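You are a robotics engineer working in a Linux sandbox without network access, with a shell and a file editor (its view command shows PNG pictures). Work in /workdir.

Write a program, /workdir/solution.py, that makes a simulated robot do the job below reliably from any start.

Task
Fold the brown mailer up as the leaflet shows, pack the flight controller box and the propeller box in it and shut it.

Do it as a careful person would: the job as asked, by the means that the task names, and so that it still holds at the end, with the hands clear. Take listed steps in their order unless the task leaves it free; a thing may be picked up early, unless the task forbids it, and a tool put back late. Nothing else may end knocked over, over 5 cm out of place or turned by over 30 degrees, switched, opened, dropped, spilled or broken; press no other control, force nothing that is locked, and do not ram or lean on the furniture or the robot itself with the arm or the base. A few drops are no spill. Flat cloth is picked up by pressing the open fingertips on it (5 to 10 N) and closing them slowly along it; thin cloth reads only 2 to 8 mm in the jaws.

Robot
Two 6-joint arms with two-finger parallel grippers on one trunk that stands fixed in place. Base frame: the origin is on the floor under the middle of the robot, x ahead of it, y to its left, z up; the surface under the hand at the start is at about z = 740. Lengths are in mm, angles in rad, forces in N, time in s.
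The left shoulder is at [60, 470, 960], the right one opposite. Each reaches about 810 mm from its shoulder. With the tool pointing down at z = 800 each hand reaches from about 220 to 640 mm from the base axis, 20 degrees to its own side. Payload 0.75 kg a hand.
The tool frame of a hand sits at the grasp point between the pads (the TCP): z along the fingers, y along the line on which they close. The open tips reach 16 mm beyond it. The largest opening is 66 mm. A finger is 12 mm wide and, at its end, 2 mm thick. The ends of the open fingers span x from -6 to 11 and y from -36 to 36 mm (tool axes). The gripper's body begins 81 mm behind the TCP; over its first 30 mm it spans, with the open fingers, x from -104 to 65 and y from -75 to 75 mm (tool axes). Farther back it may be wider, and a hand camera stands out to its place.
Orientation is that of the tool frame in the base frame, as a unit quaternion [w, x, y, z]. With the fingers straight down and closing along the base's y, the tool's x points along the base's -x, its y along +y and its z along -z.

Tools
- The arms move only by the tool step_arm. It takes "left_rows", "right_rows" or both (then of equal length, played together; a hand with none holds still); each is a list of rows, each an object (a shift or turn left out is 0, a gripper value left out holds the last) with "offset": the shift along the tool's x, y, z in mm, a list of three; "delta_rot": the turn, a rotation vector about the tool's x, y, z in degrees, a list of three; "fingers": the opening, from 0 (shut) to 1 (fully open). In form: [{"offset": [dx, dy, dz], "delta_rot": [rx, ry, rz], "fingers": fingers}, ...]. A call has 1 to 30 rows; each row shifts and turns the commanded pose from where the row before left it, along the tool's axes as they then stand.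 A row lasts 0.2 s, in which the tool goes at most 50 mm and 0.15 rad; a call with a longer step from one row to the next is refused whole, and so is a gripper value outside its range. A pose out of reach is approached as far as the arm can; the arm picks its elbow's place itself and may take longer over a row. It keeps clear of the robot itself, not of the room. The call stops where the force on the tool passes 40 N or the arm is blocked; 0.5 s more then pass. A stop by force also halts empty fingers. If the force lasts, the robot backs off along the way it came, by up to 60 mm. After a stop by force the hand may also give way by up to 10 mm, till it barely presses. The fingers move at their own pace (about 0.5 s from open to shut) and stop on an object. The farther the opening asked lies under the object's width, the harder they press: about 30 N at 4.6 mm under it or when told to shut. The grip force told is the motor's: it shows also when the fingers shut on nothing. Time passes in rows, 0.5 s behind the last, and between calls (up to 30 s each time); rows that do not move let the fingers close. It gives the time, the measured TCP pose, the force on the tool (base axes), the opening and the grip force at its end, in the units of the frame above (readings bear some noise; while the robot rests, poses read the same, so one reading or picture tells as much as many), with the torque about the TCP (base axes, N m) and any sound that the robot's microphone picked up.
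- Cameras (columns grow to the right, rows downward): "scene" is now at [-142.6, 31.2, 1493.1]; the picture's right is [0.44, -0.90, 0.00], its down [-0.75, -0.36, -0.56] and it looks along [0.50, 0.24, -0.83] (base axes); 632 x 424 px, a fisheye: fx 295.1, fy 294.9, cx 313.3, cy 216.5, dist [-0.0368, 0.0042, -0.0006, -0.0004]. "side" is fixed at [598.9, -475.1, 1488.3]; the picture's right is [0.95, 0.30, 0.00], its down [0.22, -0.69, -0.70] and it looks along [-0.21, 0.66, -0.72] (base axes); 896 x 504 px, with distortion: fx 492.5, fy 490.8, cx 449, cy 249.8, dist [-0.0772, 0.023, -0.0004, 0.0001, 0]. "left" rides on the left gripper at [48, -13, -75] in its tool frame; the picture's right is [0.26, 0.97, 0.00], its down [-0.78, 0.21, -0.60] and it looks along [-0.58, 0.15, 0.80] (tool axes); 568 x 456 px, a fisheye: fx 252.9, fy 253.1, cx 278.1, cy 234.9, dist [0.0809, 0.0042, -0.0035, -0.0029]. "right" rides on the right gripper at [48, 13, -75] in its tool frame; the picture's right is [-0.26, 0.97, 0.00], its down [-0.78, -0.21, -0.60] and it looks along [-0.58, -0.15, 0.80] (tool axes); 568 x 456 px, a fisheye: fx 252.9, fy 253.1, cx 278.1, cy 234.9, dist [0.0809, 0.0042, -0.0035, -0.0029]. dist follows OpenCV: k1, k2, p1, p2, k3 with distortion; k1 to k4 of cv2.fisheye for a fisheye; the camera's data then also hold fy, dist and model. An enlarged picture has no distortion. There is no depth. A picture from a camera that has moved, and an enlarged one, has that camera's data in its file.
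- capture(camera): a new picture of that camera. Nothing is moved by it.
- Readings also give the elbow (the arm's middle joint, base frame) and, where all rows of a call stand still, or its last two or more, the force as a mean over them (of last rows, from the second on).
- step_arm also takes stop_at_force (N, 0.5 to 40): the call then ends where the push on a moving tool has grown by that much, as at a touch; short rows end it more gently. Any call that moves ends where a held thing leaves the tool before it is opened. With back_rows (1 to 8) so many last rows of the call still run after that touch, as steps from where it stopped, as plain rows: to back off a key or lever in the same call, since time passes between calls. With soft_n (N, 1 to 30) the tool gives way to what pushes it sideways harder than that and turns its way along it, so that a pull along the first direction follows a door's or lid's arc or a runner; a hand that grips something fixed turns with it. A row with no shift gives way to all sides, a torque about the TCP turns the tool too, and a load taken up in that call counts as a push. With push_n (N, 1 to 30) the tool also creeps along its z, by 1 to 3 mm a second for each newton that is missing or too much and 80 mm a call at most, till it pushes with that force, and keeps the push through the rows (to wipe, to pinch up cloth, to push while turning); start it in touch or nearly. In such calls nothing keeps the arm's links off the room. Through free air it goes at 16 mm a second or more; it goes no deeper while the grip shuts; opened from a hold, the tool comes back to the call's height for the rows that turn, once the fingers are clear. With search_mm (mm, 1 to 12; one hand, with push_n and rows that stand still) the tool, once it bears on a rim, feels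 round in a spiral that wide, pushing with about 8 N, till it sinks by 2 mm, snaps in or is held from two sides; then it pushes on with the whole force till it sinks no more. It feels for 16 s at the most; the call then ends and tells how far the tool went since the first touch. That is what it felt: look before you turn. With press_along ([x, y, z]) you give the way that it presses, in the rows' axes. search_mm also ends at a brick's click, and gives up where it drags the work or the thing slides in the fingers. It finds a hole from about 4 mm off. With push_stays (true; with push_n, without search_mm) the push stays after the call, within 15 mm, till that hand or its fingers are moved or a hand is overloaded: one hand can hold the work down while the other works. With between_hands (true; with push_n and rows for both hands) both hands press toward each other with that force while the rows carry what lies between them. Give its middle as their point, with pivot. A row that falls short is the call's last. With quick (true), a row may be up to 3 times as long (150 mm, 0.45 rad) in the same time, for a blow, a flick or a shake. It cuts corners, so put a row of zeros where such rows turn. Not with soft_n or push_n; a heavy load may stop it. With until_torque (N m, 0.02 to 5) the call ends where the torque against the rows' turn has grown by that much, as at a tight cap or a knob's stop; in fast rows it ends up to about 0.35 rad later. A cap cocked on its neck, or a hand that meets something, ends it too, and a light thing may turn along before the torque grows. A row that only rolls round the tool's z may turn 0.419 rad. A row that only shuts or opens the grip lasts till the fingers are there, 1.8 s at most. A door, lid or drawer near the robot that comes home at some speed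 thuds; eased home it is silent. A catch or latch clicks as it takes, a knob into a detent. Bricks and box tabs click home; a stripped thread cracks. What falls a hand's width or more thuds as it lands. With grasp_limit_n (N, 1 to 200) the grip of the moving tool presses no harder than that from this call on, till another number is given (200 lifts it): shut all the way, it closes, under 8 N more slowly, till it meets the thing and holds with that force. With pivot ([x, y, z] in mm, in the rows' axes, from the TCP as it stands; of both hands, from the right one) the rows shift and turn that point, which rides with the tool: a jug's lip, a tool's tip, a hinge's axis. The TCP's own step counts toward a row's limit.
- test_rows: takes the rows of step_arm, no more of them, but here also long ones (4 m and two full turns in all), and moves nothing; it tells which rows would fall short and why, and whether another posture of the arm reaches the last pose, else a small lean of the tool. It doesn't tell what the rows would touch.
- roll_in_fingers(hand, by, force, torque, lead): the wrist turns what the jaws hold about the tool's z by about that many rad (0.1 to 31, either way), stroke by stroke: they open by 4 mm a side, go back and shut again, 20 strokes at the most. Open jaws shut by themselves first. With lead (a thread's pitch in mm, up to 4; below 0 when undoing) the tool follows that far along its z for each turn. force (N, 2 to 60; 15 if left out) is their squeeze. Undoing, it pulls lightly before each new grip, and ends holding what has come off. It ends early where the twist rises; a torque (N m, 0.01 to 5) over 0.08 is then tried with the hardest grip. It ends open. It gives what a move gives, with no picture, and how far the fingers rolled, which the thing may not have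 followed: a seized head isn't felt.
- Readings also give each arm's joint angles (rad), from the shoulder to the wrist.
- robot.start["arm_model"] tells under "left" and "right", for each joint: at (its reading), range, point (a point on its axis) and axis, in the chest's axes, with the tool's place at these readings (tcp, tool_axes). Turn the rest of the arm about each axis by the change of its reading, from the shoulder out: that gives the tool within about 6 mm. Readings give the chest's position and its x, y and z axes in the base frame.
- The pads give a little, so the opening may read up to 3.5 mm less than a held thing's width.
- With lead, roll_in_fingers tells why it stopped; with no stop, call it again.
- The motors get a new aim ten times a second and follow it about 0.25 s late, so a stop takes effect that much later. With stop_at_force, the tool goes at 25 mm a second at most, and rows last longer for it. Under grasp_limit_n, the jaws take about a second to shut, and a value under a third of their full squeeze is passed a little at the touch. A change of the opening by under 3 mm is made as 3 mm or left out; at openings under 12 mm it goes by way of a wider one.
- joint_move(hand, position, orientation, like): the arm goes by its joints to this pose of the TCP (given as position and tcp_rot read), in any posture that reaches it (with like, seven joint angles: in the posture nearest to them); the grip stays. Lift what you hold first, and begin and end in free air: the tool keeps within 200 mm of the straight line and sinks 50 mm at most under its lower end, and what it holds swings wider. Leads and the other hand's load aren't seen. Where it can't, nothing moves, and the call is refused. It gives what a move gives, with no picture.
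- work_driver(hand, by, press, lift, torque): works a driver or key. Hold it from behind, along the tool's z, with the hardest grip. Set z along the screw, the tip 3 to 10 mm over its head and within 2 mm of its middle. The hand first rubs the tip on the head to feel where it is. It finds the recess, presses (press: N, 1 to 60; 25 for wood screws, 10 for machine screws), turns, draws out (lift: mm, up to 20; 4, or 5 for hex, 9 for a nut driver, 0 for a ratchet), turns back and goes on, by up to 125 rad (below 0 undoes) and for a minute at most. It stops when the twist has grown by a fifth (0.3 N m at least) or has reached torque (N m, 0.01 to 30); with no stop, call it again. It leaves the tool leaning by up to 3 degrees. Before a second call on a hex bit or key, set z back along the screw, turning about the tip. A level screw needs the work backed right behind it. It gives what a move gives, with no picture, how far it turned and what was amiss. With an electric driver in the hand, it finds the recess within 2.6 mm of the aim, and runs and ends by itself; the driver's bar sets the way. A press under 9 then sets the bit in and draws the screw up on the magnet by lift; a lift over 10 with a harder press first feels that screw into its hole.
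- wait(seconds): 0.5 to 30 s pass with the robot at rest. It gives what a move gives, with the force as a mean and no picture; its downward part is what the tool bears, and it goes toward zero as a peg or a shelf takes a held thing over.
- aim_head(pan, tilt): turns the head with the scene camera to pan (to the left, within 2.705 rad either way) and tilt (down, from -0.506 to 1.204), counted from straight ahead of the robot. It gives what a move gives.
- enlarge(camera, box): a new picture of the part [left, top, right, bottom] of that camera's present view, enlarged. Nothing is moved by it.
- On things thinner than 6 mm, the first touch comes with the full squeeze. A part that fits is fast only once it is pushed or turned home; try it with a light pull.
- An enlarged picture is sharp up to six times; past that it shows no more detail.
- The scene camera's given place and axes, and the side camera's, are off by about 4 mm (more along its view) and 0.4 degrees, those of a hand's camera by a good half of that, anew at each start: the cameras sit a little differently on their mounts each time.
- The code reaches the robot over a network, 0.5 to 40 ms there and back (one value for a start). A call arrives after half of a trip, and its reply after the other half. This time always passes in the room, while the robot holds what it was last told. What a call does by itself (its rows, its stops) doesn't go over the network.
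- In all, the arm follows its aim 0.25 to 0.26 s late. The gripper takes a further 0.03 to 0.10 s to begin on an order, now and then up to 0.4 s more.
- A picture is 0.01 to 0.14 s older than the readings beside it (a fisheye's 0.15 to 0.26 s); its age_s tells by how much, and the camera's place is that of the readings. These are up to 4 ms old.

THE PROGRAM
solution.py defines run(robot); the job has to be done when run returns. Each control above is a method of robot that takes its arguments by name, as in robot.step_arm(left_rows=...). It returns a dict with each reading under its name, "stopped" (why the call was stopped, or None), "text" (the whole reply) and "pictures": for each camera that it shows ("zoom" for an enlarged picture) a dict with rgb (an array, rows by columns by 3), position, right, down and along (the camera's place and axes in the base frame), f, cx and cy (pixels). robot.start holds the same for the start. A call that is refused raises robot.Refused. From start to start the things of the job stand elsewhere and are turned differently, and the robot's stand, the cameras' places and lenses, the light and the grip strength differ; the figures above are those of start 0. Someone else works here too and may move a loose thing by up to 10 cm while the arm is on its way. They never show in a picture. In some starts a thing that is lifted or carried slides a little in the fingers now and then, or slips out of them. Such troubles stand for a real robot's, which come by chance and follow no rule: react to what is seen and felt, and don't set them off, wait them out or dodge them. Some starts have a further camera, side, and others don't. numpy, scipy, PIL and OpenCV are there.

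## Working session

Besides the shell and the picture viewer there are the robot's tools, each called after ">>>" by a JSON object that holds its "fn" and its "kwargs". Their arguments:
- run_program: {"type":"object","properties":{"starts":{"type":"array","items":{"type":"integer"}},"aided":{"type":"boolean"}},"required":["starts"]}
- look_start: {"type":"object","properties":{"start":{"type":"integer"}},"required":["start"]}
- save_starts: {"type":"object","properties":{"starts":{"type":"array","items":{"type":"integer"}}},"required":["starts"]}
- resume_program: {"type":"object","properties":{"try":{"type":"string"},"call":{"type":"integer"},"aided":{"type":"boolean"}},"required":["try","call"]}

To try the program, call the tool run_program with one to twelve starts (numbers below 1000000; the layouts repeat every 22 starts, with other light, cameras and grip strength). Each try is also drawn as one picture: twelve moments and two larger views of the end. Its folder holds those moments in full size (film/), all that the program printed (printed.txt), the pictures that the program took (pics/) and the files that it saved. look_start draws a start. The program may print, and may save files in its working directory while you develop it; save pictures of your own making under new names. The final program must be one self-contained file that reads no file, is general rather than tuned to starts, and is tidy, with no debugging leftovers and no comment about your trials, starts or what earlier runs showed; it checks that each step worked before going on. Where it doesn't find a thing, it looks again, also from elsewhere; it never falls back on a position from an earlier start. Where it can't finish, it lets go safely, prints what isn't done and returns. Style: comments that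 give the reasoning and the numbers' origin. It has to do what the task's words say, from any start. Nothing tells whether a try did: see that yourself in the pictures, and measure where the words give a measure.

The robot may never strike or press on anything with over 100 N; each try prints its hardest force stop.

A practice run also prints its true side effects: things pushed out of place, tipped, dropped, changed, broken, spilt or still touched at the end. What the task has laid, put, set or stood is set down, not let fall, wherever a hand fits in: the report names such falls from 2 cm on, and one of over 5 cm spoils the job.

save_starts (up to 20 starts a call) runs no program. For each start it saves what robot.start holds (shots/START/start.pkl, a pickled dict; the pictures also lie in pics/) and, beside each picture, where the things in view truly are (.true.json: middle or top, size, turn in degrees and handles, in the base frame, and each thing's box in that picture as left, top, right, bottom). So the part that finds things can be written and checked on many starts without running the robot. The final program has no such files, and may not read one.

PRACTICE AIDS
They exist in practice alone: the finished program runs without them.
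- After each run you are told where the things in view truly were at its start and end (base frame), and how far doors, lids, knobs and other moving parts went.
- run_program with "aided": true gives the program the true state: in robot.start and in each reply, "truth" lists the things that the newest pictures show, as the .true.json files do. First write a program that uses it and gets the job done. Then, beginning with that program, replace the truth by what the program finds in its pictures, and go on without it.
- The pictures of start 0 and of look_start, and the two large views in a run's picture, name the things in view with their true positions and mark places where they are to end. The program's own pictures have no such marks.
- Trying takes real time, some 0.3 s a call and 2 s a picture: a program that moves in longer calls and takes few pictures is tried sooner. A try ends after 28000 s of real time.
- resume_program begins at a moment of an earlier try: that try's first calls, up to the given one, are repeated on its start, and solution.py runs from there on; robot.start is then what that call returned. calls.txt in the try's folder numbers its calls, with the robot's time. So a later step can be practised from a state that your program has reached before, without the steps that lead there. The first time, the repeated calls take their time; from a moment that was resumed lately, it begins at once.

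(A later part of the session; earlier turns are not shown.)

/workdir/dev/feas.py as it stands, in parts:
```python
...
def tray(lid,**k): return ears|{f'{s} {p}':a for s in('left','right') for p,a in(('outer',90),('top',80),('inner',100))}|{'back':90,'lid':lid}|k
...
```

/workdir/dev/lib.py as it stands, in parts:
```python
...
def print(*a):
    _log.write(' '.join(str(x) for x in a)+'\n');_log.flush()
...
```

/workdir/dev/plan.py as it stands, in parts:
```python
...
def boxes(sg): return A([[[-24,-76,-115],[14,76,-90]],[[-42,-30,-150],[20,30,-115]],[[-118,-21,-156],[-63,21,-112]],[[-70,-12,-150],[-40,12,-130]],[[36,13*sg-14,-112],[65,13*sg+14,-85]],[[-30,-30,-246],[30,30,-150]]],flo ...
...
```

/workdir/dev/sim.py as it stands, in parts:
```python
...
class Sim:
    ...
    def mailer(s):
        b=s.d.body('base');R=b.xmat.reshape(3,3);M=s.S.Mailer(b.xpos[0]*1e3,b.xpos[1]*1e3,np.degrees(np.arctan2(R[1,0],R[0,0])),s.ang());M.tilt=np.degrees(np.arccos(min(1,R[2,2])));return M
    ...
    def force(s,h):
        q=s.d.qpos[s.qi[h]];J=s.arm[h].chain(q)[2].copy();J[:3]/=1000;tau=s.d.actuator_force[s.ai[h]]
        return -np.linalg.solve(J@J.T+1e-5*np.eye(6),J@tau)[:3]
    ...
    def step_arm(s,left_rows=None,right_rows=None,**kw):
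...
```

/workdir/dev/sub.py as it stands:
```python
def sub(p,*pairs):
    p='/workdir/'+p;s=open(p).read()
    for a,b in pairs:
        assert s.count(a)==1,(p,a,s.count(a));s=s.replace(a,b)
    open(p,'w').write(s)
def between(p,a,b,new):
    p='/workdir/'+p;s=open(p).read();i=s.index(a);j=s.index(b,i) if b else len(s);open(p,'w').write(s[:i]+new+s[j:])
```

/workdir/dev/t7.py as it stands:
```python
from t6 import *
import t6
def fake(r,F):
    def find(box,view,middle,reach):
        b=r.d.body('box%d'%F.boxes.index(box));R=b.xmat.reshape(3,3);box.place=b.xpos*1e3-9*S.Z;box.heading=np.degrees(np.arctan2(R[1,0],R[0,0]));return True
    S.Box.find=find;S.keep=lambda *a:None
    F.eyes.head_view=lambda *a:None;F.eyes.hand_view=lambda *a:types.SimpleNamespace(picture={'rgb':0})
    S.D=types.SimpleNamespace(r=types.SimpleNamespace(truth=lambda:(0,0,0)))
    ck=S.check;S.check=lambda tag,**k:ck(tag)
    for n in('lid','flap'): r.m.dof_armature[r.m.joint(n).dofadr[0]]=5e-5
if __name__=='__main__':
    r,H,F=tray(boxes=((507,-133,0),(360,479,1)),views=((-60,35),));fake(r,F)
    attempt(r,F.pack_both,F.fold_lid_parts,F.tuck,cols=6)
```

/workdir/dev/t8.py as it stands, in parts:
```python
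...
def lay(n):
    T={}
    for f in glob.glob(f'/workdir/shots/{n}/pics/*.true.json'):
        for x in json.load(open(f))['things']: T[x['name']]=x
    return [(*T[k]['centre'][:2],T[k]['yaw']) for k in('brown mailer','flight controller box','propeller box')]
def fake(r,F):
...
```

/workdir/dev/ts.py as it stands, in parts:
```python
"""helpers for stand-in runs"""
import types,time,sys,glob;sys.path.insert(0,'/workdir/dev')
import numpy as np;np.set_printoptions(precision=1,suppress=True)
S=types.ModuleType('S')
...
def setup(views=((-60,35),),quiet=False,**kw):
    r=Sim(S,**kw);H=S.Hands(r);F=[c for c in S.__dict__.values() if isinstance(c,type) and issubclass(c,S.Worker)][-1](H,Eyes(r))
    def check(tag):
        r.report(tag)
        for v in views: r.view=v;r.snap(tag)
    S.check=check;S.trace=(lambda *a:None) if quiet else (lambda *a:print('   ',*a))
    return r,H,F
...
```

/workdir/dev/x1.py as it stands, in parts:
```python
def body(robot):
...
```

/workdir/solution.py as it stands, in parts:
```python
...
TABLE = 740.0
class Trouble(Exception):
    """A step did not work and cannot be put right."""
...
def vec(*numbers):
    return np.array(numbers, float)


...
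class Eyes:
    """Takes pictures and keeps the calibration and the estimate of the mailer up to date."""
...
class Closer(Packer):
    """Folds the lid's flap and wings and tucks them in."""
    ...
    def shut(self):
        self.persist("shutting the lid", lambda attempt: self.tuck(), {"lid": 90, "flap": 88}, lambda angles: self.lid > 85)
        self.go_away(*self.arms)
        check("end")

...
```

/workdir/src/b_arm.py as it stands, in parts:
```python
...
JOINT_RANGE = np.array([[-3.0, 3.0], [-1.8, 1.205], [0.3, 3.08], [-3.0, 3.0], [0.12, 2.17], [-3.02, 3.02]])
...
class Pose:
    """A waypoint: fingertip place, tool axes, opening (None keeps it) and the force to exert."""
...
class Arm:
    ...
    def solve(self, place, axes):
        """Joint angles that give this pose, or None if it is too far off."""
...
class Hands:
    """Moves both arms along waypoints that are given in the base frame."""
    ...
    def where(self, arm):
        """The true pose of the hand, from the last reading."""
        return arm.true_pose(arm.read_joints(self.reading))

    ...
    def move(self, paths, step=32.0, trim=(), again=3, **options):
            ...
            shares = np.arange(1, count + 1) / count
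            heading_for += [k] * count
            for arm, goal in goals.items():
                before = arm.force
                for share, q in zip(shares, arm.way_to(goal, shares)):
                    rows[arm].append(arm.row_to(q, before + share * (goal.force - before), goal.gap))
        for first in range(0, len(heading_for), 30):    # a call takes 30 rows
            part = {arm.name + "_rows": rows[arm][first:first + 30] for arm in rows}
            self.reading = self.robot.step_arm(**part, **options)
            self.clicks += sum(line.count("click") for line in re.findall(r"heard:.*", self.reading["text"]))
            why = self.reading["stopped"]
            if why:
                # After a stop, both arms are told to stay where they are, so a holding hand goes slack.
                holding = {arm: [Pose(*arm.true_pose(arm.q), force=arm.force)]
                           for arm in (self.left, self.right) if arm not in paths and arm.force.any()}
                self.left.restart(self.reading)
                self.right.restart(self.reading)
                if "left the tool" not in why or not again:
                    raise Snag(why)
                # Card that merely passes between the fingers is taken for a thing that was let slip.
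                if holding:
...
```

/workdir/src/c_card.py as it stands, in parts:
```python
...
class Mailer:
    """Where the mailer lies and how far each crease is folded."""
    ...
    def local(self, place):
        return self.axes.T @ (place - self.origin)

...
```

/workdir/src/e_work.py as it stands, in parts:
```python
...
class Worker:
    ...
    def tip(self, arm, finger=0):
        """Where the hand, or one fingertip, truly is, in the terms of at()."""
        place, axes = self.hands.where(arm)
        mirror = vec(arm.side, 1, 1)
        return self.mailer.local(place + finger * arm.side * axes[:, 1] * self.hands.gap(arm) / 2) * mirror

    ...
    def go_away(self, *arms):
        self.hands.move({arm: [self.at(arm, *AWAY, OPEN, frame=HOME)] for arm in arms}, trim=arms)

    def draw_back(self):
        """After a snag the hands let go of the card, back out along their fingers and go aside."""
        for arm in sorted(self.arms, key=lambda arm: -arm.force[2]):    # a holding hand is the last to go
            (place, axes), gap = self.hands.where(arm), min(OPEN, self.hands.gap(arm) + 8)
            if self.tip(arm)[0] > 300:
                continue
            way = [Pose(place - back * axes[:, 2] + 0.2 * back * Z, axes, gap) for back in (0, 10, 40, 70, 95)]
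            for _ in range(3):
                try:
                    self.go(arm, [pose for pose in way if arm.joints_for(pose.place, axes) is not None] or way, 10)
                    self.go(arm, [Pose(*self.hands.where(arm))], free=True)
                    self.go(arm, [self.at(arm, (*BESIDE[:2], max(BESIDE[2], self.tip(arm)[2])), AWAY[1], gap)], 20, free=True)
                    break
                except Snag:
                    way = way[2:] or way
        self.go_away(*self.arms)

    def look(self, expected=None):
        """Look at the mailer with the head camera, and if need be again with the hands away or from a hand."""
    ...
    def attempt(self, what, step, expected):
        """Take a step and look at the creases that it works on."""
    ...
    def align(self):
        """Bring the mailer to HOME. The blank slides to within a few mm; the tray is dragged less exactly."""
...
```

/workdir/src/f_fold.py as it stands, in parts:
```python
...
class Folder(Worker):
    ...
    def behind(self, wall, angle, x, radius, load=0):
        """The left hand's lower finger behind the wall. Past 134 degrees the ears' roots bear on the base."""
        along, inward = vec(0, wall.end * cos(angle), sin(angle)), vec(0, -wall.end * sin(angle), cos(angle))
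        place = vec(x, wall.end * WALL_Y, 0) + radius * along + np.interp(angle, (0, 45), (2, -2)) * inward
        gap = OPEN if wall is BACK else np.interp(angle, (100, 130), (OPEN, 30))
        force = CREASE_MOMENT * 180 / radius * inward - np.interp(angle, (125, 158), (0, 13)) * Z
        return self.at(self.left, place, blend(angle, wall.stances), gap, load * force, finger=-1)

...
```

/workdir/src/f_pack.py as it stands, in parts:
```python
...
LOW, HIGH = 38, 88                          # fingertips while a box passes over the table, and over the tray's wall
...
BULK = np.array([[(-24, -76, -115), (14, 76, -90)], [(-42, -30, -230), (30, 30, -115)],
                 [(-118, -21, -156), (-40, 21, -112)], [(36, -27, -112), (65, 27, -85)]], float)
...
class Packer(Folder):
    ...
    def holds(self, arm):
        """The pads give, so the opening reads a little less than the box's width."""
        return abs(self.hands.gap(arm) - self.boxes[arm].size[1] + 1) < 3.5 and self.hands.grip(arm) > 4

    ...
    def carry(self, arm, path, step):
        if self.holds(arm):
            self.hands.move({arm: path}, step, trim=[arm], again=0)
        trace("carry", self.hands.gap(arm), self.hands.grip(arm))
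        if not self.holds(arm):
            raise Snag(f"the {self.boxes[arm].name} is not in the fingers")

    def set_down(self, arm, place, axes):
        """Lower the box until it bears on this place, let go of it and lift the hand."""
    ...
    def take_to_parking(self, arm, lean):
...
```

View /workdir/view/s.png

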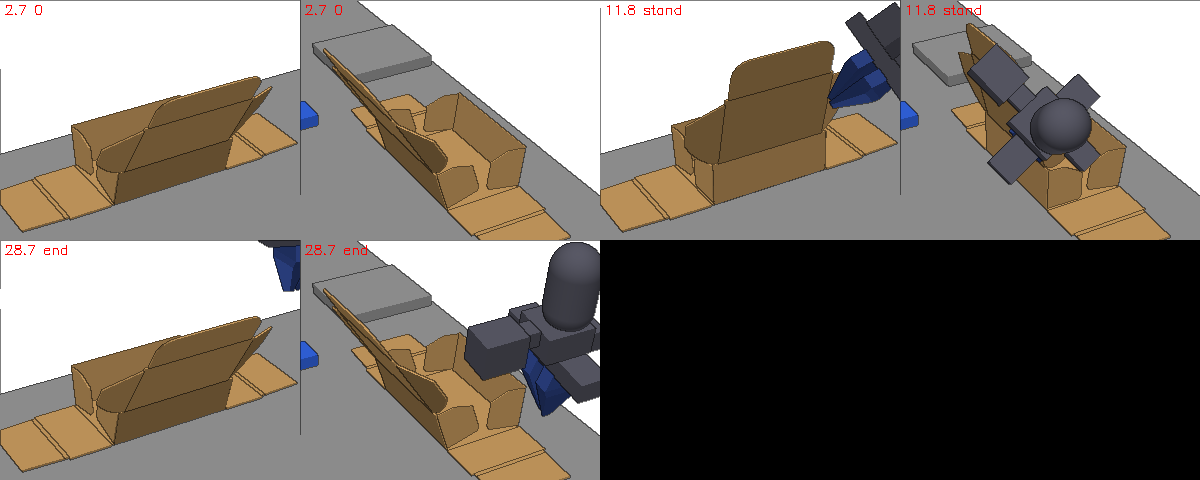

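```bash
cd /workdir; cat > src/z_run.py <<'E'


def run(robot):
    hands = Hands(robot)
    worker = Closer(hands, Eyes(hands))
    steps = {
        "find the mailer": worker.survey,
        "slide it into reach": worker.make_room,
        "raise the back and the front wall": worker.raise_walls,
        "fold the ears in": worker.fold_ears,
        "lock the side walls": worker.roll_sides,
        "pack the two boxes": worker.pack_both,
        "fold the flap and the wings": worker.fold_lid_parts,
        "shut the lid": worker.shut,
    }
    for done, step in enumerate(steps.values()):
        try:
            step()
        except Trouble as trouble:
            print(f"Stopped, because {trouble}. Not done: {'; '.join(list(steps)[done:])}.")
            break
    else:
        print("The mailer is folded, packed and shut.")
    try:
        worker.draw_back()
    except Snag as snag:
        print(f"The hands are not all the way back: {snag}")
E
cat > src/_head.txt <<'E'
"""Folds a flat roll-end mailer, packs two boxes in it and shuts it.

The steps are the leaflet's: back and front wall up, ears in, side walls rolled over until their tabs
click, the boxes in, flap and wings folded, lid tucked. One hand folds while the other holds the card.
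A model of the blank is fitted to the pictures after every step, and a step that has not worked is
taken again.
"""
E
cat > dev/final.sh <<'E'
#!/bin/bash
# final build: no dev hooks
cd /workdir; (cat src/_head.txt src/[a-z]_*.py) | grep -vE '^\s*(trace\(|check\(|keep\(|D\.)' > solution.py; python3 -m py_compile solution.py && grep -nE 'trace\(|check\(|keep\(|\bD\.' solution.py; wc -l solution.py; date
E
chmod +x dev/final.sh; python3 - <<'E'
import sys;sys.path.insert(0,'/workdir/dev')
from sub import *
sub('src/b_arm.py',("""            self.reading = self.robot.step_arm(**part, **options)
""","""            try:
                self.reading = self.robot.step_arm(**part, **options)
            except self.robot.Refused as refusal:
                self.reading = self.reading | {"stopped": str(refusal), "text": ""}
"""))
sub('src/e_work.py',("""        for arm in sorted(self.arms, key=lambda arm: -arm.force[2]):    # a holding hand is the last to go
""","""        for arm in sorted(self.arms, key=lambda arm: -arm.force[2]) if self.mailer else ():     # a holding hand goes last
"""))
sub('src/f_pack.py',("""                if self.holds(arm):
                    here, axes = self.hands.where(arm)
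                    self.carry(arm, [Pose(vec(*here[:2], TABLE + (HIGH if self.tip(arm)[0] < 150 else LOW)), axes, 0)], 10)
                    self.take_to_parking(arm, lean)
                self.draw_back()
        raise Trouble(f"the {box.name} could not be moved")
""","""                self.put_back(arm, lean)
                self.draw_back()
        raise Trouble(f"the {box.name} could not be moved")

    def put_back(self, arm, lean):
        \"\"\"A box that is still in the fingers after a snag is set down at its parking place.\"\"\"
        for _ in range(3):
            if self.holds(arm):
                here, axes = self.hands.where(arm)
                try:
                    self.carry(arm, [Pose(vec(*here[:2], TABLE + (HIGH if self.tip(arm)[0] < 150 else LOW)), axes, 0)], 10)
                    self.take_to_parking(arm, lean)
                except Snag as snag:
                    print(f"putting the {self.boxes[arm].name} back: {snag}")
"""))
E
dev/final.sh; cd dev; cat > t12.py <<'E'
from t8 import *
import sys
r,H,F=setup(pose=(372,84,-90),quiet=True,views=((-60,35),),boxes=((567,-125,0),(400,505,56)));fake(r,F)
F.go_away(*F.arms);F.eyes.look()
S.trace=lambda *a:print('  ',*a) if a[0] in('--','SNAG','wing') else None
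attempt(r,F.raise_walls,cols=5)
E
timeout 280 python3 t12.py 2>&1 | cut -c1-220
```

```text
1653 solution.py
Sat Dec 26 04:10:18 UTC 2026
Traceback (most recent call last):
  File "/workdir/dev/ts.py", line 24, in attempt
    for s in steps: s()
                    ~^^
  File "/workdir/src/f_fold.py", line 147, in raise_walls
    self.persist("raising the front wall", lambda: self.fold_wall(FRONT, 53),
    ~~~~~~~~~~~~^^^^^^^^^^^^^^^^^^^^^^^^^^^^^^^^^^^^^^^^^^^^^^^^^^^^^^^^^^^^^
  File "/workdir/src/e_work.py", line 115, in persist
    raise Trouble(f"{what} did not work in {tries} tries")
S.Trouble: raising the front wall did not work in 3 tries
   -- lifting the back wall
[in] t37 M(372,84,-90) tilt0 back=4/0 lid=3/0 LW=25/14
      hits right f~lid 16.2, left f~table 13.8, left f~left wing 9.6, right f~base 17.8, left f~lid 1.5
[96] t42 M(372,84,-90) tilt0 back=93/48 lid=4/0 LW=14/14
      hits right f~base 16.7, left f~left wing 6.4, left f~lid 4.6
   -- raising the back wall
[behind] t62 M(372,84,-90) tilt0 back=44/48 LW=14/14
      hits right f~base 16.4, left f~lid 2.6, left f~left wing 0.1, left f~left back ear 0.1
      NEAR right d405~plate 0, left rail~left wing 9
[110] t66 M(372,84,-90) tilt0 back=108/57 lid=-3/0 LW=14/14
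      hits right f~base 14.0, left f~left back ear 0.5, left f~back 8.0, left f~left wing 12.4
      NEAR left rail~left wing 0, right d405~plate 0
[158] t88 M(372,84,-90) tilt0 back=139/85 lid=-27/-7 LBE=-4/0 LW=14/14 RBE=-4/0
      hits right f~base 15.0, left f~back 23.0, left f~left wing 14.4, right rail~lid 4.1
      NEAR right d405~plate 0, right rail~lid -0, right rail~flap 0
   -- raising the back wall
[behind] t107 M(372,84,-90) tilt0 back=83/85 lid=-7/-7 LW=14/14
      hits right f~base 15.4, left f~back 21.6, right rail~lid 3.4, left f~left wing 2.7
      NEAR right rail~lid -0, right rail~flap 0, right d405~plate 0, left rail~left wing 7
[110] t110 M(372,84,-90) tilt0 back=113/85 lid=-10/-7 LW=14/14
      hits right f~base 14.5, left f~back 2.4, left f~left wing 2.3
      NEAR left rail~left wing 6, right d405~plate 0
[158] t132 M(372,84,-90) tilt0 back=139/85 lid=-27/-7 LBE=-4/0 LW=14/14 RBE=-4/0
      hits right f~base 15.5, left f~back 24.9, left f~left wing 19.4, right rail~lid 3.4
      NEAR right d405~plate 0, right rail~lid -0, right rail~flap 0
   -- raising the back wall
[behind] t151 M(372,84,-90) tilt0 back=84/85 lid=-8/-7 LW=14/14
      hits right f~base 14.8, left f~back 21.9, right rail~lid 3.3, left f~left wing 3.8, left f~lid 1.4
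      NEAR right rail~lid -0, right rail~flap 5, right d405~plate 0, left rail~left wing 0
[110] t154 M(372,84,-90) tilt0 back=113/85 lid=-9/-7 LW=14/14
      hits right f~base 14.0, left f~back 2.4, left f~left wing 0.6
      NEAR left rail~left wing 0, right d405~plate 7
[158] t176 M(372,84,-90) tilt0 back=140/85 lid=-27/-7 LBE=-5/0 LW=14/14 RBE=-5/0
      hits right f~base 14.7, left f~back 25.3, left f~left wing 11.2, left f~lid 3.8, right rail~lid 2.0
      NEAR right d405~plate 0, right rail~lid -0, right rail~flap 0
   -- raising the front wall
[75] t217 M(372,84,-90) tilt0 front=77/38 back=84/85 lid=-8/-7 LFE=25/17 LW=14/14
      hits right f~base 30.1, left f~back 21.9, right rail~lid 2.8, left f~left wing 3.9, left f~lid 1.1, left f~table 32.5, left f~left front ear 9.1, left f~front 11.8
      NEAR right rail~lid -0, right rail~flap 0, right d405~plate 0, left rail~left wing 6, left rail~table 11
[behind] t237 M(372,84,-90) tilt0 front=38/38 back=84/85 lid=-8/-7 LFE=17/17 LW=14/14
      hits right f~base 30.7, left f~front 193.8, left f~left front ear 152.7
      NEAR left rail~table 0, right fisheye~lid 0
[110] t241 M(372,84,-90) tilt0 front=98/52 back=84/85 lid=-8/-7 LFE=17/17 LW=14/14
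      hits right f~base 11.0, left f~left front ear 0.4, left f~front 46.0
      NEAR right fisheye~lid 0
[158] t253 M(372,84,-90) tilt0 front=74/53 back=84/85 lid=-8/-7 LFE=17/17 LW=14/14
      hits right f~base 10.0, left f~front 82.5, left f~table 32.6
      NEAR right fisheye~lid 0, left rail~left front ear 0, left d405~table 0, left d405~left inner 0
   -- raising the front wall
[behind] t272 M(372,84,-90) tilt0 front=53/54 back=84/85 lid=-8/-7 LFE=17/17 LW=14/14
      hits left f~table 27.9, right f~base 28.6, left f~front 21.5, left f~left front ear 1.0
      NEAR left rail~left front ear 0, left d405~table 12, left d405~left inner 9, right fisheye~lid 0
[110] t274 M(372,84,-90) tilt0 front=97/54 back=84/85 lid=-8/-7 LFE=17/17 LW=14/14
      hits right f~base 10.2, left f~front 45.1
      NEAR right fisheye~lid 0
[158] t286 M(372,84,-90) tilt0 front=74/55 back=84/85 lid=-8/-7 LFE=17/17 LW=14/14
      hits right f~base 9.6, left f~front 77.9, left f~left front ear 2.4, left f~table 36.9
      NEAR right fisheye~lid 0, left rail~left front ear 0, left d405~left inner 0, left d405~table 0
   -- raising the front wall
[behind] t304 M(372,84,-90) tilt0 front=55/55 back=84/85 lid=-8/-7 LFE=17/17 LW=14/14
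      hits left f~table 25.5, right f~base 30.1, left f~front 20.7, left f~left front ear 0.8
      NEAR left rail~left front ear 0, left d405~table 0, left d405~left inner 9, right fisheye~lid 0
[110] t307 M(372,84,-90) tilt0 front=98/55 back=84/85 lid=-8/-7 LFE=17/17 LW=14/14
      hits right f~base 10.6, left f~front 42.7
      NEAR right fisheye~lid 0
[158] t319 M(372,84,-90) tilt0 front=74/56 back=84/85 lid=-8/-7 LFE=17/17 LW=14/14
      hits right f~base 10.1, left f~front 76.6, left f~table 27.9
      NEAR right fisheye~lid 0, left rail~left front ear 0, left d405~left inner 0, left d405~table 0
[ERR] t328 M(372,84,-90) tilt0 front=56/56 back=84/85 lid=-8/-7 LFE=17/17 LW=14/14
      hits left f~table 23.6, right f~base 8.6, left f~front 20.0, left f~left front ear 0.4
      NEAR left rail~left front ear 2, left d405~table 0, left d405~left inner 9, right fisheye~lid 0
real 46.0 calls 110
```

```bash
cd /workdir/dev; cat > t13.py <<'E'
from t8 import *
import sys,t6
for lid in map(int,sys.argv[1:]):
    r,H,F=tray(a=t6.a|{'lid':lid,'left wing':21},quiet=True,boxes=((372,56,0),(372,117,0)));fake(r,F)
    for i in(0,1): r.d.qpos[r.m.jnt_qposadr[r.m.body(f'box{i}').jntadr[0]]+2]+=.003
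    S.trace=lambda *a:print('  ',*[round(x) if isinstance(x,float) else x for x in a]) if a[0] in('--','SNAG','wing') else None
    attempt(r,F.fold_lid_parts,F.tuck,cols=5)
E
timeout 280 python3 t13.py -34 -16 2>&1 | cut -c1-220
```

```text
   [click left ]
   [click right ]
   -- folding the flap and the left wing
[pinched] t26 M(374,80,-92) tilt0 lid=-28 flap=-1 LW=21 RW=-0 | hits right f~box0 13.9, left f~flap 45.0 | NEAR 
[135] t32 M(374,80,-92) tilt0 lid=-26 flap=133 LW=5 RW=-0 | hits left f~flap 43.3, right f~box0 10.8, left f~left wing 1.4 | NEAR 
[flap] t47 M(374,80,-92) tilt0 lid=-26 flap=80 LW=21 RW=-0 | hits left f~flap 32.3, left f~left wing 1.4, right f~box0 10.4 | NEAR 
   wing -22 39 43
   wing -18 58 42
   wing -15 79 42
   wing -16 100 43
[w90] t59 M(374,80,-92) tilt0 lid=-14 flap=80 LW=99 RW=-0 | hits right f~box0 10.5, left f~left wing 2.9 | NEAR 
[w140] t60 M(374,80,-92) tilt0 lid=-25 flap=80 LW=127 RW=-0 | hits left f~left wing 3.5, right f~box0 10.5, left f~lid 2.9 | NEAR 
[wing] t68 M(374,80,-92) tilt0 lid=-17 flap=80 LW=98 RW=-0 | hits left f~lid 32.1, left f~left wing 28.4, right f~box0 10.5 | NEAR 
   -- folding the flap and the right wing
   wing -2 1 43
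   wing 1 19 45
   wing 1 45 47
   wing -1 69 48
   wing -4 92 48
[w90] t97 M(374,80,-92) tilt0 lid=-3 flap=80 LW=98 RW=90 | hits right f~box0 10.5, left f~box1 16.4, right f~right wing 3.5 | NEAR left fisheye~left wing 10
[w140] t99 M(374,80,-92) tilt0 lid=-13 flap=80 LW=98 RW=129 | hits right f~right wing 3.5, left f~box1 10.1, right f~lid 4.0 | NEAR left fisheye~left wing 11
[wing] t107 M(374,80,-92) tilt0 lid=-6 flap=80 LW=98 RW=98 | hits right f~lid 32.0, right f~right wing 29.3, left f~box1 10.4 | NEAR left fisheye~left wing 0
[over] t123 M(374,80,-92) tilt0 lid=-6 flap=80 LW=98 RW=98 | hits left f~box1 10.4, left f~lid 0.2 | NEAR left fisheye~left wing 10
[45] t129 M(374,80,-92) tilt0 lid=50 flap=110 LW=98 RW=98 | hits left f~lid 2.4, left f~flap 3.8 | NEAR 
[70] t132 M(374,80,-92) tilt0 lid=76 flap=108 LW=98 RW=98 | hits left f~flap 2.7 | NEAR 
[opened] t143 M(374,80,-92) tilt0 lid=77 flap=97 LW=98 RW=98 | hits left f~flap 3.9, left f~lid 1.5, right f~lid 3.0, left f~front 14.5 | NEAR 
real 9.2 calls 59
   [click left ]
   [click right ]
   -- folding the flap and the left wing
[pinched] t25 M(374,80,-92) tilt0 lid=-16 flap=-1 LW=21 RW=0 | hits right f~box0 13.9, left f~flap 32.1 | NEAR 
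[135] t32 M(374,80,-92) tilt0 lid=-14 flap=133 LW=5 RW=-0 | hits left f~flap 30.6, right f~box0 10.8, left f~left wing 1.3 | NEAR 
[flap] t46 M(374,80,-92) tilt0 lid=-16 flap=80 LW=21 RW=-0 | hits left f~flap 29.8, left f~left wing 1.3, right f~box0 10.4 | NEAR 
   wing -15 42 44
   wing -14 64 45
   wing -15 87 45
[w90] t57 M(374,80,-92) tilt0 lid=-13 flap=80 LW=86 RW=-0 | hits right f~box0 10.5, left f~left wing 2.7 | NEAR 
[w140] t59 M(374,80,-92) tilt0 lid=-20 flap=80 LW=126 RW=-0 | hits left f~left wing 3.4, right f~box0 10.5, left f~lid 3.2 | NEAR 
[wing] t66 M(374,80,-92) tilt0 lid=-16 flap=80 LW=98 RW=-0 | hits left f~lid 51.2, left f~left wing 56.7, right f~box0 10.5 | NEAR 
   -- folding the flap and the right wing
   wing -5 5 44
   wing -6 29 46
   wing -6 53 47
   wing -8 77 48
   wing -11 99 47
[w90] t96 M(374,80,-92) tilt0 lid=-9 flap=80 LW=98 RW=98 | hits right f~box0 10.5, left f~box1 15.6, right f~right wing 3.5 | NEAR left fisheye~left wing 0
[w140] t97 M(374,80,-92) tilt0 lid=-17 flap=80 LW=98 RW=131 | hits right f~right wing 3.4, left f~box1 10.1, right f~lid 2.0 | NEAR left fisheye~left wing 11
[wing] t104 M(374,80,-92) tilt0 lid=-10 flap=80 LW=98 RW=98 | hits right f~right wing 31.7, left f~box1 10.3, right f~lid 29.2 | NEAR left fisheye~left wing 0
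[over] t121 M(374,80,-92) tilt0 lid=-10 flap=80 LW=98 RW=98 | hits left f~box1 10.3, left f~lid 0.2 | NEAR left fisheye~left wing 0
[45] t127 M(374,80,-92) tilt0 lid=50 flap=110 LW=98 RW=98 | hits left f~lid 0.5, left f~flap 3.9 | NEAR 
[70] t130 M(374,80,-92) tilt0 lid=76 flap=108 LW=98 RW=98 | hits left f~lid 0.0, left f~flap 3.7 | NEAR 
[opened] t141 M(374,80,-92) tilt0 lid=77 flap=97 LW=98 RW=98 | hits left f~flap 3.9, left f~lid 1.5, right f~lid 3.0, left f~front 14.5 | NEAR 
real 8.4 calls 58
```

```bash
cd /workdir; sed -n '/def raise_wall(self/,/def raise_walls/p' bak/src_0400/f_fold.py; sed -n '1,12p' bak/src_0400/f_fold.py
```

```text
    def raise_wall(self, wall):
        """The left hand folds the front or the back wall over while the right one holds the blank.
        One fingertip keeps the blank from turning only if it stands roughly in line with the push."""
        arm, holder, end, low = self.left, self.right, 1 if wall == "back" else -1, (0, 60, -90)
        if wall == "back":
            # The lid goes on from this wall, so the hand turns along and keeps it between its fingers.
            stances = {0: low, 25: (3, 71, -68), 60: (9, 77, -28), 100: (33, 63, 28), 130: (55, 49, 50), 165: (60, 47, 51)}
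            holding, way_in, near, far = (-72, 39, 42), [(170, -20, 80), (50, -15, 45)], (70, 145), (20, -20)
            handle, crease, reach = "left wing", vec(WING_X, 176, 0), WING_END - WING_X
        else:
            stances = {0: low, 30: (-12, 64, -125), 60: (-22, 58, -158), 125: (-25, 56, -160), 160: (-26, 51, -161)}
            holding, way_in, near, far = (-86, 20, 94), [(170, 5, 100), (45, 5, 90)], (38, 2), (38, 34)
            handle, crease, reach = "left front ear", vec(EAR_X, -76, 0), EAR_END - EAR_X

        def behind(angle, x, radius, load):
            """The lower finger behind the wall. Past 134 degrees the ears' roots bear on the base."""
            along, inward = vec(0, end * cos(angle), sin(angle)), vec(0, -end * sin(angle), cos(angle))
            place = vec(x, end * WALL_Y, 0) + radius * along + np.interp(angle, (0, 45), (2, -2)) * inward
            gap = OPEN if wall == "back" else np.interp(angle, (100, 130), (OPEN, 30))
            force = CREASE_MOMENT * 180 / radius * inward - np.interp(angle, (125, 158), (0, 13)) * Z
            return self.at(arm, place, blend(angle, stances), gap, load * force, finger=-1)

        def swing(start, stop, x, loads, radius=53):
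            count = int(abs(stop - start) / 9) + 2
            self.go(arm, [behind(angle, x, radius, load) for angle, load
                          in zip(np.linspace(start, stop, count), np.linspace(*loads, count))], 12)

        def step_back():
            self.go(holder, [self.at(holder, (*spot, 16), holding, span) for spot in (self.tip(holder)[:2], far)], 16, free=True)
            self.hold(holder, *far, holding, span)

        def lift_handle():
            self.come(holder, holding, span, *way_in, (*near, 13))
            self.hold(holder, *near, holding, span)
            self.come(arm, PRYING, 50)
            for attempt in range(5):
                self.pry(arm, crease, reach, 50, attempt)
                self.go(arm, [self.at(arm, (180, crease[1], 40), PRYING, 50, finger=-1)], 20, free=True)
                self.eyes.look({handle: 15})
                if self.mailer.angles[handle] > 10:
                    return
            raise Snag(f"the {handle} does not come off the table")

        # The lower finger slips under a pried panel like a spatula. It would wedge under the wall itself, so
        # it first lifts the wall by that panel, and goes further in once the wall stays ajar.
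        span, ajar = 0 if wall == "back" else 56, self.mailer.angles[wall]
        if ajar > 22:
            self.come(holder, holding, span, *way_in, (*far, 13))
            self.hold(holder, *far, holding, span)
            ajar = min(ajar - 12, 70)
            self.come(arm, blend(ajar, stances), OPEN)
            self.go(arm, [behind(ajar, x, 53, 0) for x in (185, 66)], 16, free=True)
        elif wall == "back":
            lift_handle()
            step_back()
            self.go(arm, [self.at(arm, (160, 180, 14), low, OPEN, finger=-1)], 20, free=True)
            self.go(arm, [self.at(arm, (x, 180, z), low, OPEN, finger=-1) for x, z in ((145, 5), (108, 5), (92, 7), (74, 13))], 8)
            check("in")
            swing(8, 96, 74, (1, 1), 123)
            check("96")
            swing(85, 40, 78, (0.5, 0), 123)
            ajar = 36
            self.go(arm, [behind(ajar, 165, 123, 0), behind(ajar, 165, 53, 0), behind(ajar, 66, 53, 0)], 16, free=True)
        else:
            lift_handle()
            self.go(arm, [self.at(arm, (160, -100, 14), low, OPEN, finger=-1)], 20, free=True)
            self.go(arm, [self.at(arm, place, low, OPEN, finger=-1)
                          for place in ((150, -100, 5), (125, -104, 5), (100, -107, 6), (76, -108, 7))], 8)
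            swing(10, 80, 79, (1, 1))
            check("75")
            swing(70, 20, 82, (0.5, 0))
            # The pried ear would dig into the card beside the base like a pawl, so it is bent back flat.
            self.go(arm, [behind(*spot, 0) for spot in ((15, 170, 53), (80, 170, 42), (80, 130, 42))], 16, free=True)
            self.go(arm, [behind(angle, 130, 38, -0.4) for angle in (60, 45, 30, 15, 6, 6)], 8)
            check("flat")
            self.go(arm, [behind(*spot, 0) for spot in ((35, 140, 40), (35, 170, 45), (8, 170, 53))], 16, free=True)
            ajar = 12
            self.go(arm, [behind(8, 110, 53, 0), behind(ajar, 66, 53, 0)], 10, free=True)
            step_back()
        check("behind")
        swing(ajar + 8, 110, 66, (0.6, 1))
        check('110')
        swing(115, 158, 66, (1, 1))
        self.hands.wait(10)
        check("158")
        swing(150, 75, 66, (0.7, 0))
        self.go(arm, [behind(70, 190, 53, 0)])
        self.leave(arm)
        self.leave(holder, (*far, 13), *way_in[::-1])

    def raise_walls(self):


PRYING = (0, 11, -90)                       # the lean keeps the inner finger off the card
CREASE_MOMENT = 0.95                        # N mm per mm of length that a crease takes while it is folded


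class Folder(Worker):
    """The folding steps. A crease springs back by four tenths of the angle that it was bent to, so
    walls and ears are folded nearly flat for a few seconds and then stand square by themselves."""

    def pry(self, arm, crease, reach, degrees, attempt):
        """Raise a flat panel, which ends `reach` mm beyond its crease. No finger gets under
```

View /workdir/view/s.png

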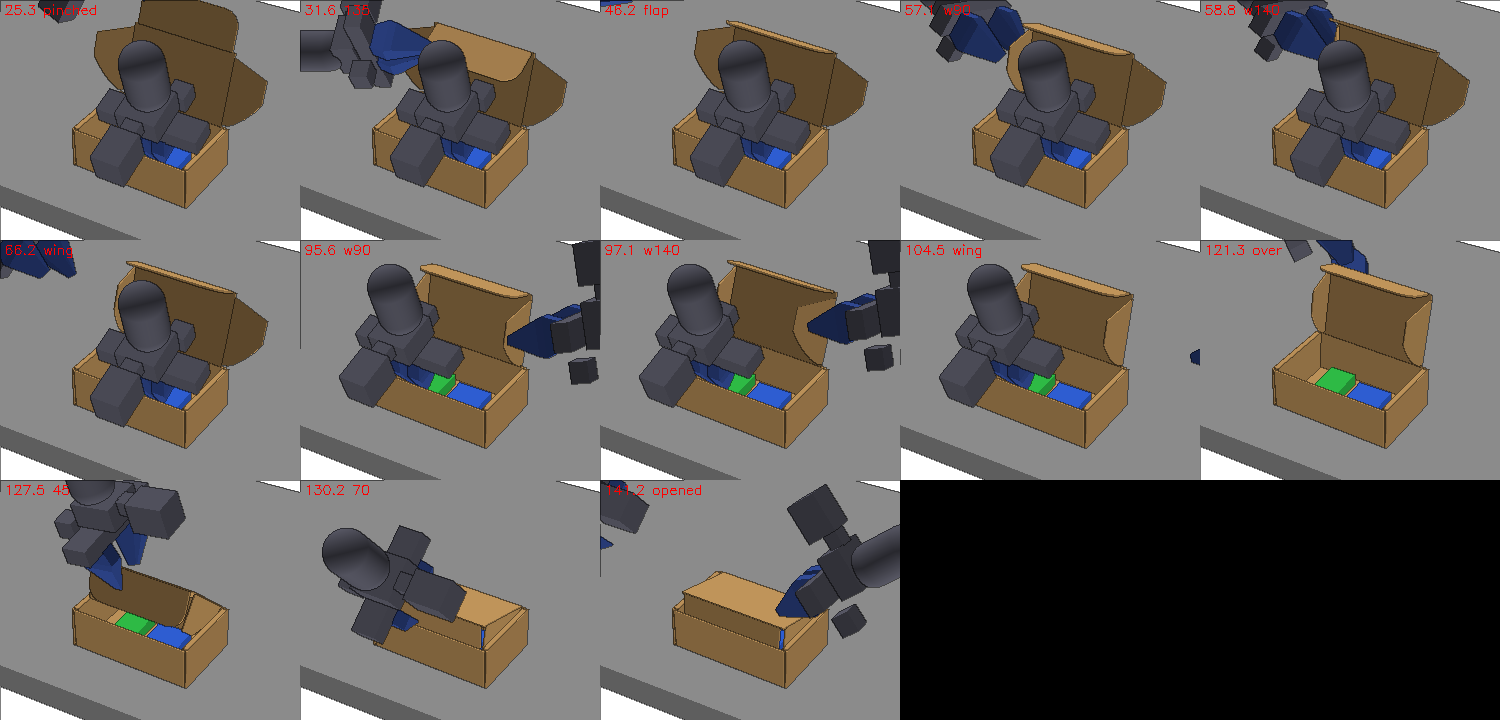

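```bash
cd /workdir; for s in 5 7 19 20 13; do sed -n '/raising the front/,/stage raise_walls/p' runs/048_start$s/log.txt | grep '^\[\|^look' | cut -c1-170; echo; done | head -48; cat > /tmp/m.py <<'E'
import sys;sys.path.insert(0,'/workdir/dev')
from feas import *
E=types.SimpleNamespace(mailer=S.Mailer(372,84,-90));F=S.Closer(H(),E)
for a in(0,12,20,30,40,50,60,75,90,110,130,158):
    P=F.behind(S.FRONT,a,66,53);p=E.mailer.local(P.place);r=E.mailer.axes.T@P.axes;o=[]
    for f in(1,-1):
      for back in (0,30,55):
        q=p+f*r[:,1]*(P.gap/2+back*.1)-back*r[:,2];o.append(f'x{-q[0]:4.0f} a{np.degrees(np.arctan2(q[2],-q[1]-56.5)):4.0f} r{np.hypot(q[2],q[1]+56.5):3.0f}')
    print(a,' | '.join(o))
E
python3 /tmp/m.py
```

```text
look 0.75 [382.7  95.9] -94.29 back=84 lid=-20 LFE=18 LW=23 
[75] M[382.0, 95.0, 741.0] y-94.0 t0 front=78 back=82 LFE=21 LBE=-8 LW=22 RBE=-12  | l [ 81 -42 67] e[ 5 -1 -5] F[ 1 -6 -6] g66 | r [40 -1 3] e[ 0 0 -0] F[ 1 -1 21] g56
[flat] M[382.0, 95.0, 741.0] y-94.0 t0 back=82 lid=-17 RBE=-12  | l [114 -91 33] e[-1 0 -1] F[ 1 -1 6] g65 | r [40 -1 3] e[ 0 0 -0] F[ 1 -1 21] g56
[snag] M[383.0, 94.0, 743.0] y-94.0 t1 front=20 back=81 lid=-17 LFE=19 LBE=-8 RBE=-12  | l [ 53 -103  38] e[-1 0 0] F[ 1 -1 1] g66 | r [37 37 12] e[0 0 0] F[ 8 -4 1] g56
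look 0.67 [384.6  95.3] -95.02 front=20 back=80 lid=-19 LFE=15 LW=23 
look 0.67 [380.5  95.8] -92.28 front=19 back=79 lid=-19 LFE=14 LW=23 
look 0.63 [373.2  87.8] -90.76 front=20 back=79 lid=-18 LFE=13 LW=23 
look 0.7 [374.1  88.7] -90.88 front=16 back=80 lid=-20 LFE=23 LW=23 
[75] M[374.0, 88.0, 741.0] y-92.0 t0 front=78 back=78 LFE=23 LBE=-8 LW=22 RBE=-12  | l [ 80 -41 67] e[ 3 0 -4] F[ 1 -4 -6] g66 | r [41 -1 3] e[ 1 -0 -0] F[-3 3 17] g56
[flat] M[374.0, 88.0, 741.0] y-92.0 t0 front=3 back=78 lid=-17 RBE=-12  | l [115 -90 35] e[1 1 1] F[ 0 -2 4] g65 | r [41 -1 3] e[ 2 -0 -0] F[-2 3 17] g56
[behind] M[373.0, 86.0, 741.0] y-92.0 t0 front=25 back=77 lid=-17 LFE=21 LBE=-8 RBE=-12  | l [ 51 -101  40] e[-1 0 -1] F[ 1 -2 0] g66 | r [39 32 3] e[ 0 0 -0] F[-8 4 17] 
[110] M[374.0, 86.0, 742.0] y-92.0 t1 front=106 back=77 lid=-17 LFE=14 LBE=-8 LO=-2 LT=2 LW=22 RBE=-12  | l [ 62 -20 68] e[-2 -2 1] F[ 4 -8 7] g54 | r [40 32 4] e[0 1 0] 
[158] M[378.0, 86.0, 741.0] y-95.0 t0 front=150 back=77 lid=-17 LFE=-36 LBE=-9 RFE=-42 RBE=-12  | l [62 -9 28] e[ -3 -13 -2] F[ 9 -13 24] g30 | r [42 35 3] e[ 3 3 -0] F[-
look 0.66 [377.   85.1] -94.5 front=88 back=78 lid=-19 LFE=-12 LW=23 RFE=-22 

look 0.61 [375.8  95.1] -91.05 back=84 lid=-20 LFE=16 LW=22 
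[75] M[377.0, 88.0, 741.0] y-91.0 t0 front=79 back=82 LFE=18 LBE=-8 LW=21 RBE=-11  | l [ 81 -40 66] e[ 5 1 -5] F[ 3 -5 -6] g66 | r [41 0 2] e[ 0 -0 0] F[-1 2 21] g56
[flat] M[377.0, 88.0, 741.0] y-91.0 t0 front=4 back=82 lid=-18 RBE=-11  | l [112 -90 37] e[-2 1 3] F[ 0 -2 4] g65 | r [41 -0 2] e[ 0 -0 0] F[-1 1 21] g56
[behind] M[377.0, 88.0, 741.0] y-91.0 t0 front=25 back=80 lid=-18 LFE=20 RBE=-11  | l [ 50 -102  40] e[-1 1 0] F[ 2 -0 2] g66 | r [40 33 2] e[ 0 -0 -0] F[-0 1 18] g56
[110] M[378.0, 88.0, 742.0] y-92.0 t1 front=110 back=80 lid=-18 LFE=12 LBE=-8 LO=-3 LT=2 LW=21 RBE=-11  | l [ 64 -17 69] e[0 1 2] F[ 3 -8 8] g54 | r [40 33 2] e[ 1 -0 1] 
[158] M[382.0, 88.0, 741.0] y-94.0 t0 front=150 back=79 lid=-18 LFE=-39 LBE=-8 RFE=-40 RBE=-11  | l [55 -9 28] e[ -9 -14 -2] F[-0 -7 16] g29 | r [42 34 2] e[ 2 1 -0] F[-3
look 0.64 [377.7  93.7] -93.87 front=88 back=80 lid=-20 LFE=-16 LW=22 RFE=-20 

look 0.71 [359.7  77.7] -95.87 back=93 lid=-32 LFE=16 LW=24 
[75] M[352.0, 74.0, 741.0] y-96.0 t0 front=78 back=91 LFE=19 LBE=-22 LW=24 RBE=-43  | l [ 81 -42 67] e[ 5 -1 -5] F[ 2 -5 -7] g66 | r [41 2 2] e[ 1 1 -0] F[-2 2 19] g56
[flat] M[352.0, 74.0, 741.0] y-96.0 t0 front=3 back=91 lid=-31 RBE=-43  | l [113 -90 35] e[-1 1 1] F[ 0 -2 6] g65 | r [41 2 2] e[ 1 0 -0] F[-2 3 20] g56
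[behind] M[351.0, 73.0, 741.0] y-96.0 t0 front=24 back=89 lid=-31 LFE=21 LBE=-22 RBE=-43  | l [ 51 -102  38] e[-0 1 -0] F[ 1 -1 2] g66 | r [41 34 2] e[ 0 0 -0] F[-5 3 19]
[110] M[355.0, 74.0, 742.0] y-99.0 t0 front=106 back=88 lid=-31 LFE=12 LBE=-22 LO=-2 LW=24 RBE=-43  | l [ 66 -16 69] e[2 2 2] F[ 2 -7 7] g54 | r [41 35 3] e[0 1 0] F[-6 4
[158] M[358.0, 73.0, 741.0] y-101.0 t0 front=150 back=87 lid=-31 LFE=-37 LBE=-22 RFE=-42 RBE=-43  | l [64 -5 27] e[ -1 -10 -3] F[ 9 -14 24] g30 | r [43 36 2] e[ 2 3 -0] F
look 0.61 [364.8  75.7] -100.26 front=88 back=88 lid=-32 LFE=-15 LW=24 RFE=-22 

look 0.68 [377.9  85.8] -93.08 back=84 lid=-19 LFE=17 LW=22 
[75] M[377.0, 83.0, 741.0] y-93.0 t0 front=77 back=81 LFE=20 LBE=-9 LW=21 RBE=-10  | l [ 81 -43 65] e[ 4 -2 -6] F[ 0 -5 -6] g66 | r [40 -0 3] e[ 1 -0 -0] F[ 0 3 21] g56
[flat] M[378.0, 83.0, 741.0] y-93.0 t0 front=3 back=81 lid=-16 RBE=-10  | l [113 -90 35] e[-1 1 1] F[ 1 -2 5] g66 | r [40 -0 3] e[ 1 -0 -0] F[-0 1 21] g56
[behind] M[378.0, 83.0, 741.0] y-93.0 t0 front=23 back=80 lid=-16 LFE=22 LBE=-9 RBE=-10  | l [ 52 -103  39] e[-1 0 -0] F[ 3 -3 2] g66 | r [38 32 3] e[-0 0 0] F[-5 3 20] g
[110] M[379.0, 83.0, 743.0] y-94.0 t1 front=111 back=80 lid=-16 LFE=12 LBE=-9 LO=-3 LT=2 LW=21 RBE=-10  | l [ 64 -17 69] e[-0 2 2] F[ 4 -7 6] g54 | r [38 33 3] e[-0 0 1] 
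[158] M[381.0, 83.0, 741.0] y-96.0 t0 front=150 back=79 lid=-16 LFE=-41 LBE=-9 RFE=-42 RBE=-10  | l [ 53 -11 28] e[-12 -15 -2] F[-1 -7 15] g30 | r [39 33 3] e[1 1 0] F[-2
look 0.62 [380.4  84.3] -95.53 front=87 back=81 lid=-18 LFE=-18 LW=22 RFE=-21 

look 0.72 [367.8  84.6] -91.09 back=85 lid=-21 LFE=15 LW=18 
[75] M[368.0, 80.0, 742.0] y-91.0 t0 front=74 back=83 lid=-20 LFE=19 LBE=-14 RBE=-15  | l [ 82 -42 65] e[ 6 -1 -6] F[ 1 -6 -8] g66 | r [42 4 2] e[1 0 0] F[-3 1 19] g56
[flat] M[368.0, 80.0, 741.0] y-91.0 t0 back=83 lid=-20 RBE=-15  | l [113 -93 34] e[-1 -2 -0] F[ 4 -1 6] g65 | r [42 4 1] e[ 1 0 -0] F[-2 1 20] g56
[behind] M[368.0, 77.0, 741.0] y-91.0 t0 front=21 back=81 lid=-20 LFE=20 LBE=-14 RBE=-15  | l [ 53 -103  39] e[-1 0 0] F[ 2 -2 1] g66 | r [42 33 2] e[ 0 -0 0] F[-9 7 18] 
[110] M[371.0, 78.0, 742.0] y-94.0 t0 front=103 back=80 lid=-20 LFE=13 LBE=-14 LW=17 RBE=-15  | l [ 64 -17 69] e[-0 2 3] F[ 4 -7 6] g54 | r [42 34 2] e[1 0 0] F[-9 6 18] 
[158] M[374.0, 77.0, 741.0] y-96.0 t0 front=150 back=80 lid=-20 LFE=-36 LBE=-14 RFE=-40 RBE=-15  | l [65 -3 28] e[ 0 -7 -2] F[ 10 -11 24] g29 | r [44 35 1] e[ 3 1 -0] F[-
look 0.67 [373.7  79.5] -96.1 front=88 back=81 lid=-21 LFE=-14 LW=18 RFE=-22 

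0 x  66 a   2 r 53 | x  93 a  15 r 55 | x 116 a  25 r 58 | x  33 a  48 r 79 | x  57 a  55 r 93 | x  78 a  60 r106
12 x  66 a  13 r 53 | x  94 a  23 r 59 | x 117 a  30 r 66 | x  36 a  61 r 79 | x  61 a  65 r 95 | x  82 a  67 r108
20 x  66 a  20 r 53 | x  94 a  28 r 62 | x 117 a  34 r 70 | x  39 a  69 r 80 | x  65 a  71 r 96 | x  86 a  72 r110
30 x  66 a  29 r 53 | x  93 a  35 r 65 | x 116 a  38 r 75 | x  45 a  79 r 82 | x  71 a  78 r 98 | x  92 a  78 r112
40 x  66 a  38 r 53 | x  92 a  42 r 67 | x 114 a  43 r 79 | x  49 a  89 r 83 | x  74 a  86 r100 | x  95 a  84 r114
50 x  66 a  48 r 53 | x  91 a  49 r 70 | x 112 a  49 r 84 | x  55 a  98 r 85 | x  79 a  93 r101 | x  99 a  90 r115
60 x  66 a  58 r 53 | x  90 a  56 r 71 | x 110 a  55 r 87 | x  61 a 107 r 87 | x  85 a 100 r103 | x 104 a  96 r117
75 x  66 a  73 r 53 | x  90 a  67 r 71 | x 109 a  64 r 86 | x  61 a 113 r 97 | x  85 a 106 r112 | x 104 a 101 r125
90 x  66 a  88 r 53 | x  89 a  78 r 69 | x 109 a  73 r 83 | x  62 a 119 r105 | x  85 a 112 r118 | x 104 a 107 r130
110 x  66 a 108 r 53 | x  89 a  93 r 65 | x 108 a  85 r 78 | x  63 a 126 r102 | x  85 a 117 r113 | x 104 a 111 r124
130 x  66 a 128 r 53 | x  89 a 109 r 60 | x 107 a  97 r 71 | x  64 a 134 r 82 | x  86 a 122 r 92 | x 105 a 114 r103
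158 x  66 a 156 r 53 | x  87 a 133 r 53 | x 105 a 115 r 59 | x  63 a 152 r 83 | x  84 a 138 r 88 | x 101 a 128 r 96
```

```bash
cd /workdir/dev; cat > t14.py <<'E'
from feas import *
from t8 import lay
for n in range(22):
    M,a,b=lay(n);h=H();E=types.SimpleNamespace(mailer=S.Mailer(M[0]+4,M[1],M[2]),look=lambda *a,**k:0);F=S.Closer(h,E);F.go_away(*F.arms)
    cnt=[0];sl=F.slide
    def slide(*a): cnt[0]+=1;sl(*a)
    F.slide=slide;F.draw_back=lambda:0
    try: F.align();res='ok'
    except Exception as e: res=repr(e)
    worst=min((np.minimum(q-S.JOINT_RANGE[:,0],S.JOINT_RANGE[:,1]-q).min() if (q:=arm.solve(p,r)) is not None else -1) for arm,p,r,t in h.rec)
    body=min(min(p[0]+np.minimum(S.BULK[:,0]*r[0],S.BULK[:,1]*r[0]).sum(axis=1).min()-190,p[0]-216*r[0,2]-212) for arm,p,r,t in h.rec)
    print(n,np.round(M),cnt,res,round(worst,2),round(body))
E
python3 t14.py
```

```text
0 [330.  68. -88.] [1] ok 0.14 47
1 [406.  91. -28.] [2] ok 0.11 48
2 [376. 186. -94.] [2] ok 0.11 92
3 [392. 135. -87.] [1] ok 0.14 91
4 [362. 172. -64.] [1] ok 0.12 53
5 [362. 214. -67.] [2] ok 0.12 80
6 [ 368.  106. -114.] [1] ok 0.13 63
7 [339. 153. -92.] [1] ok 0.12 83
8 [355. 134. -79.] [1] ok 0.12 79
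9 [384. 177. -46.] [2] ok 0.14 56
10 [332. 104. -94.] [1] ok 0.11 71
11 [ 361.  127. -120.] [1] ok 0.15 43
12 [ 391.  174. -132.] [2] ok 0.14 49
13 [ 352.  108. -111.] [1] ok 0.19 62
14 [329. 149. -62.] [1] ok 0.12 16
15 [373. 161. -71.] [1] ok 0.12 75
16 [372.  79. -61.] [1] ok 0.13 65
17 [ 360.  110. -112.] [1] ok 0.13 60
18 [399. 131. -45.] [2] ok 0.14 70
19 [ 328.  109. -121.] [1] ok 0.2 17
20 [ 407.  248. -168.] [3] ok 0.09 42
21 [344. 130. -83.] [1] ok 0.12 77/workdir/src/e_work.py:145: RuntimeWarning: divide by zero encountered in scalar divide
  part = shift * min(1, 90 / np.linalg.norm(shift)), np.clip(swing, -30, 30)
```

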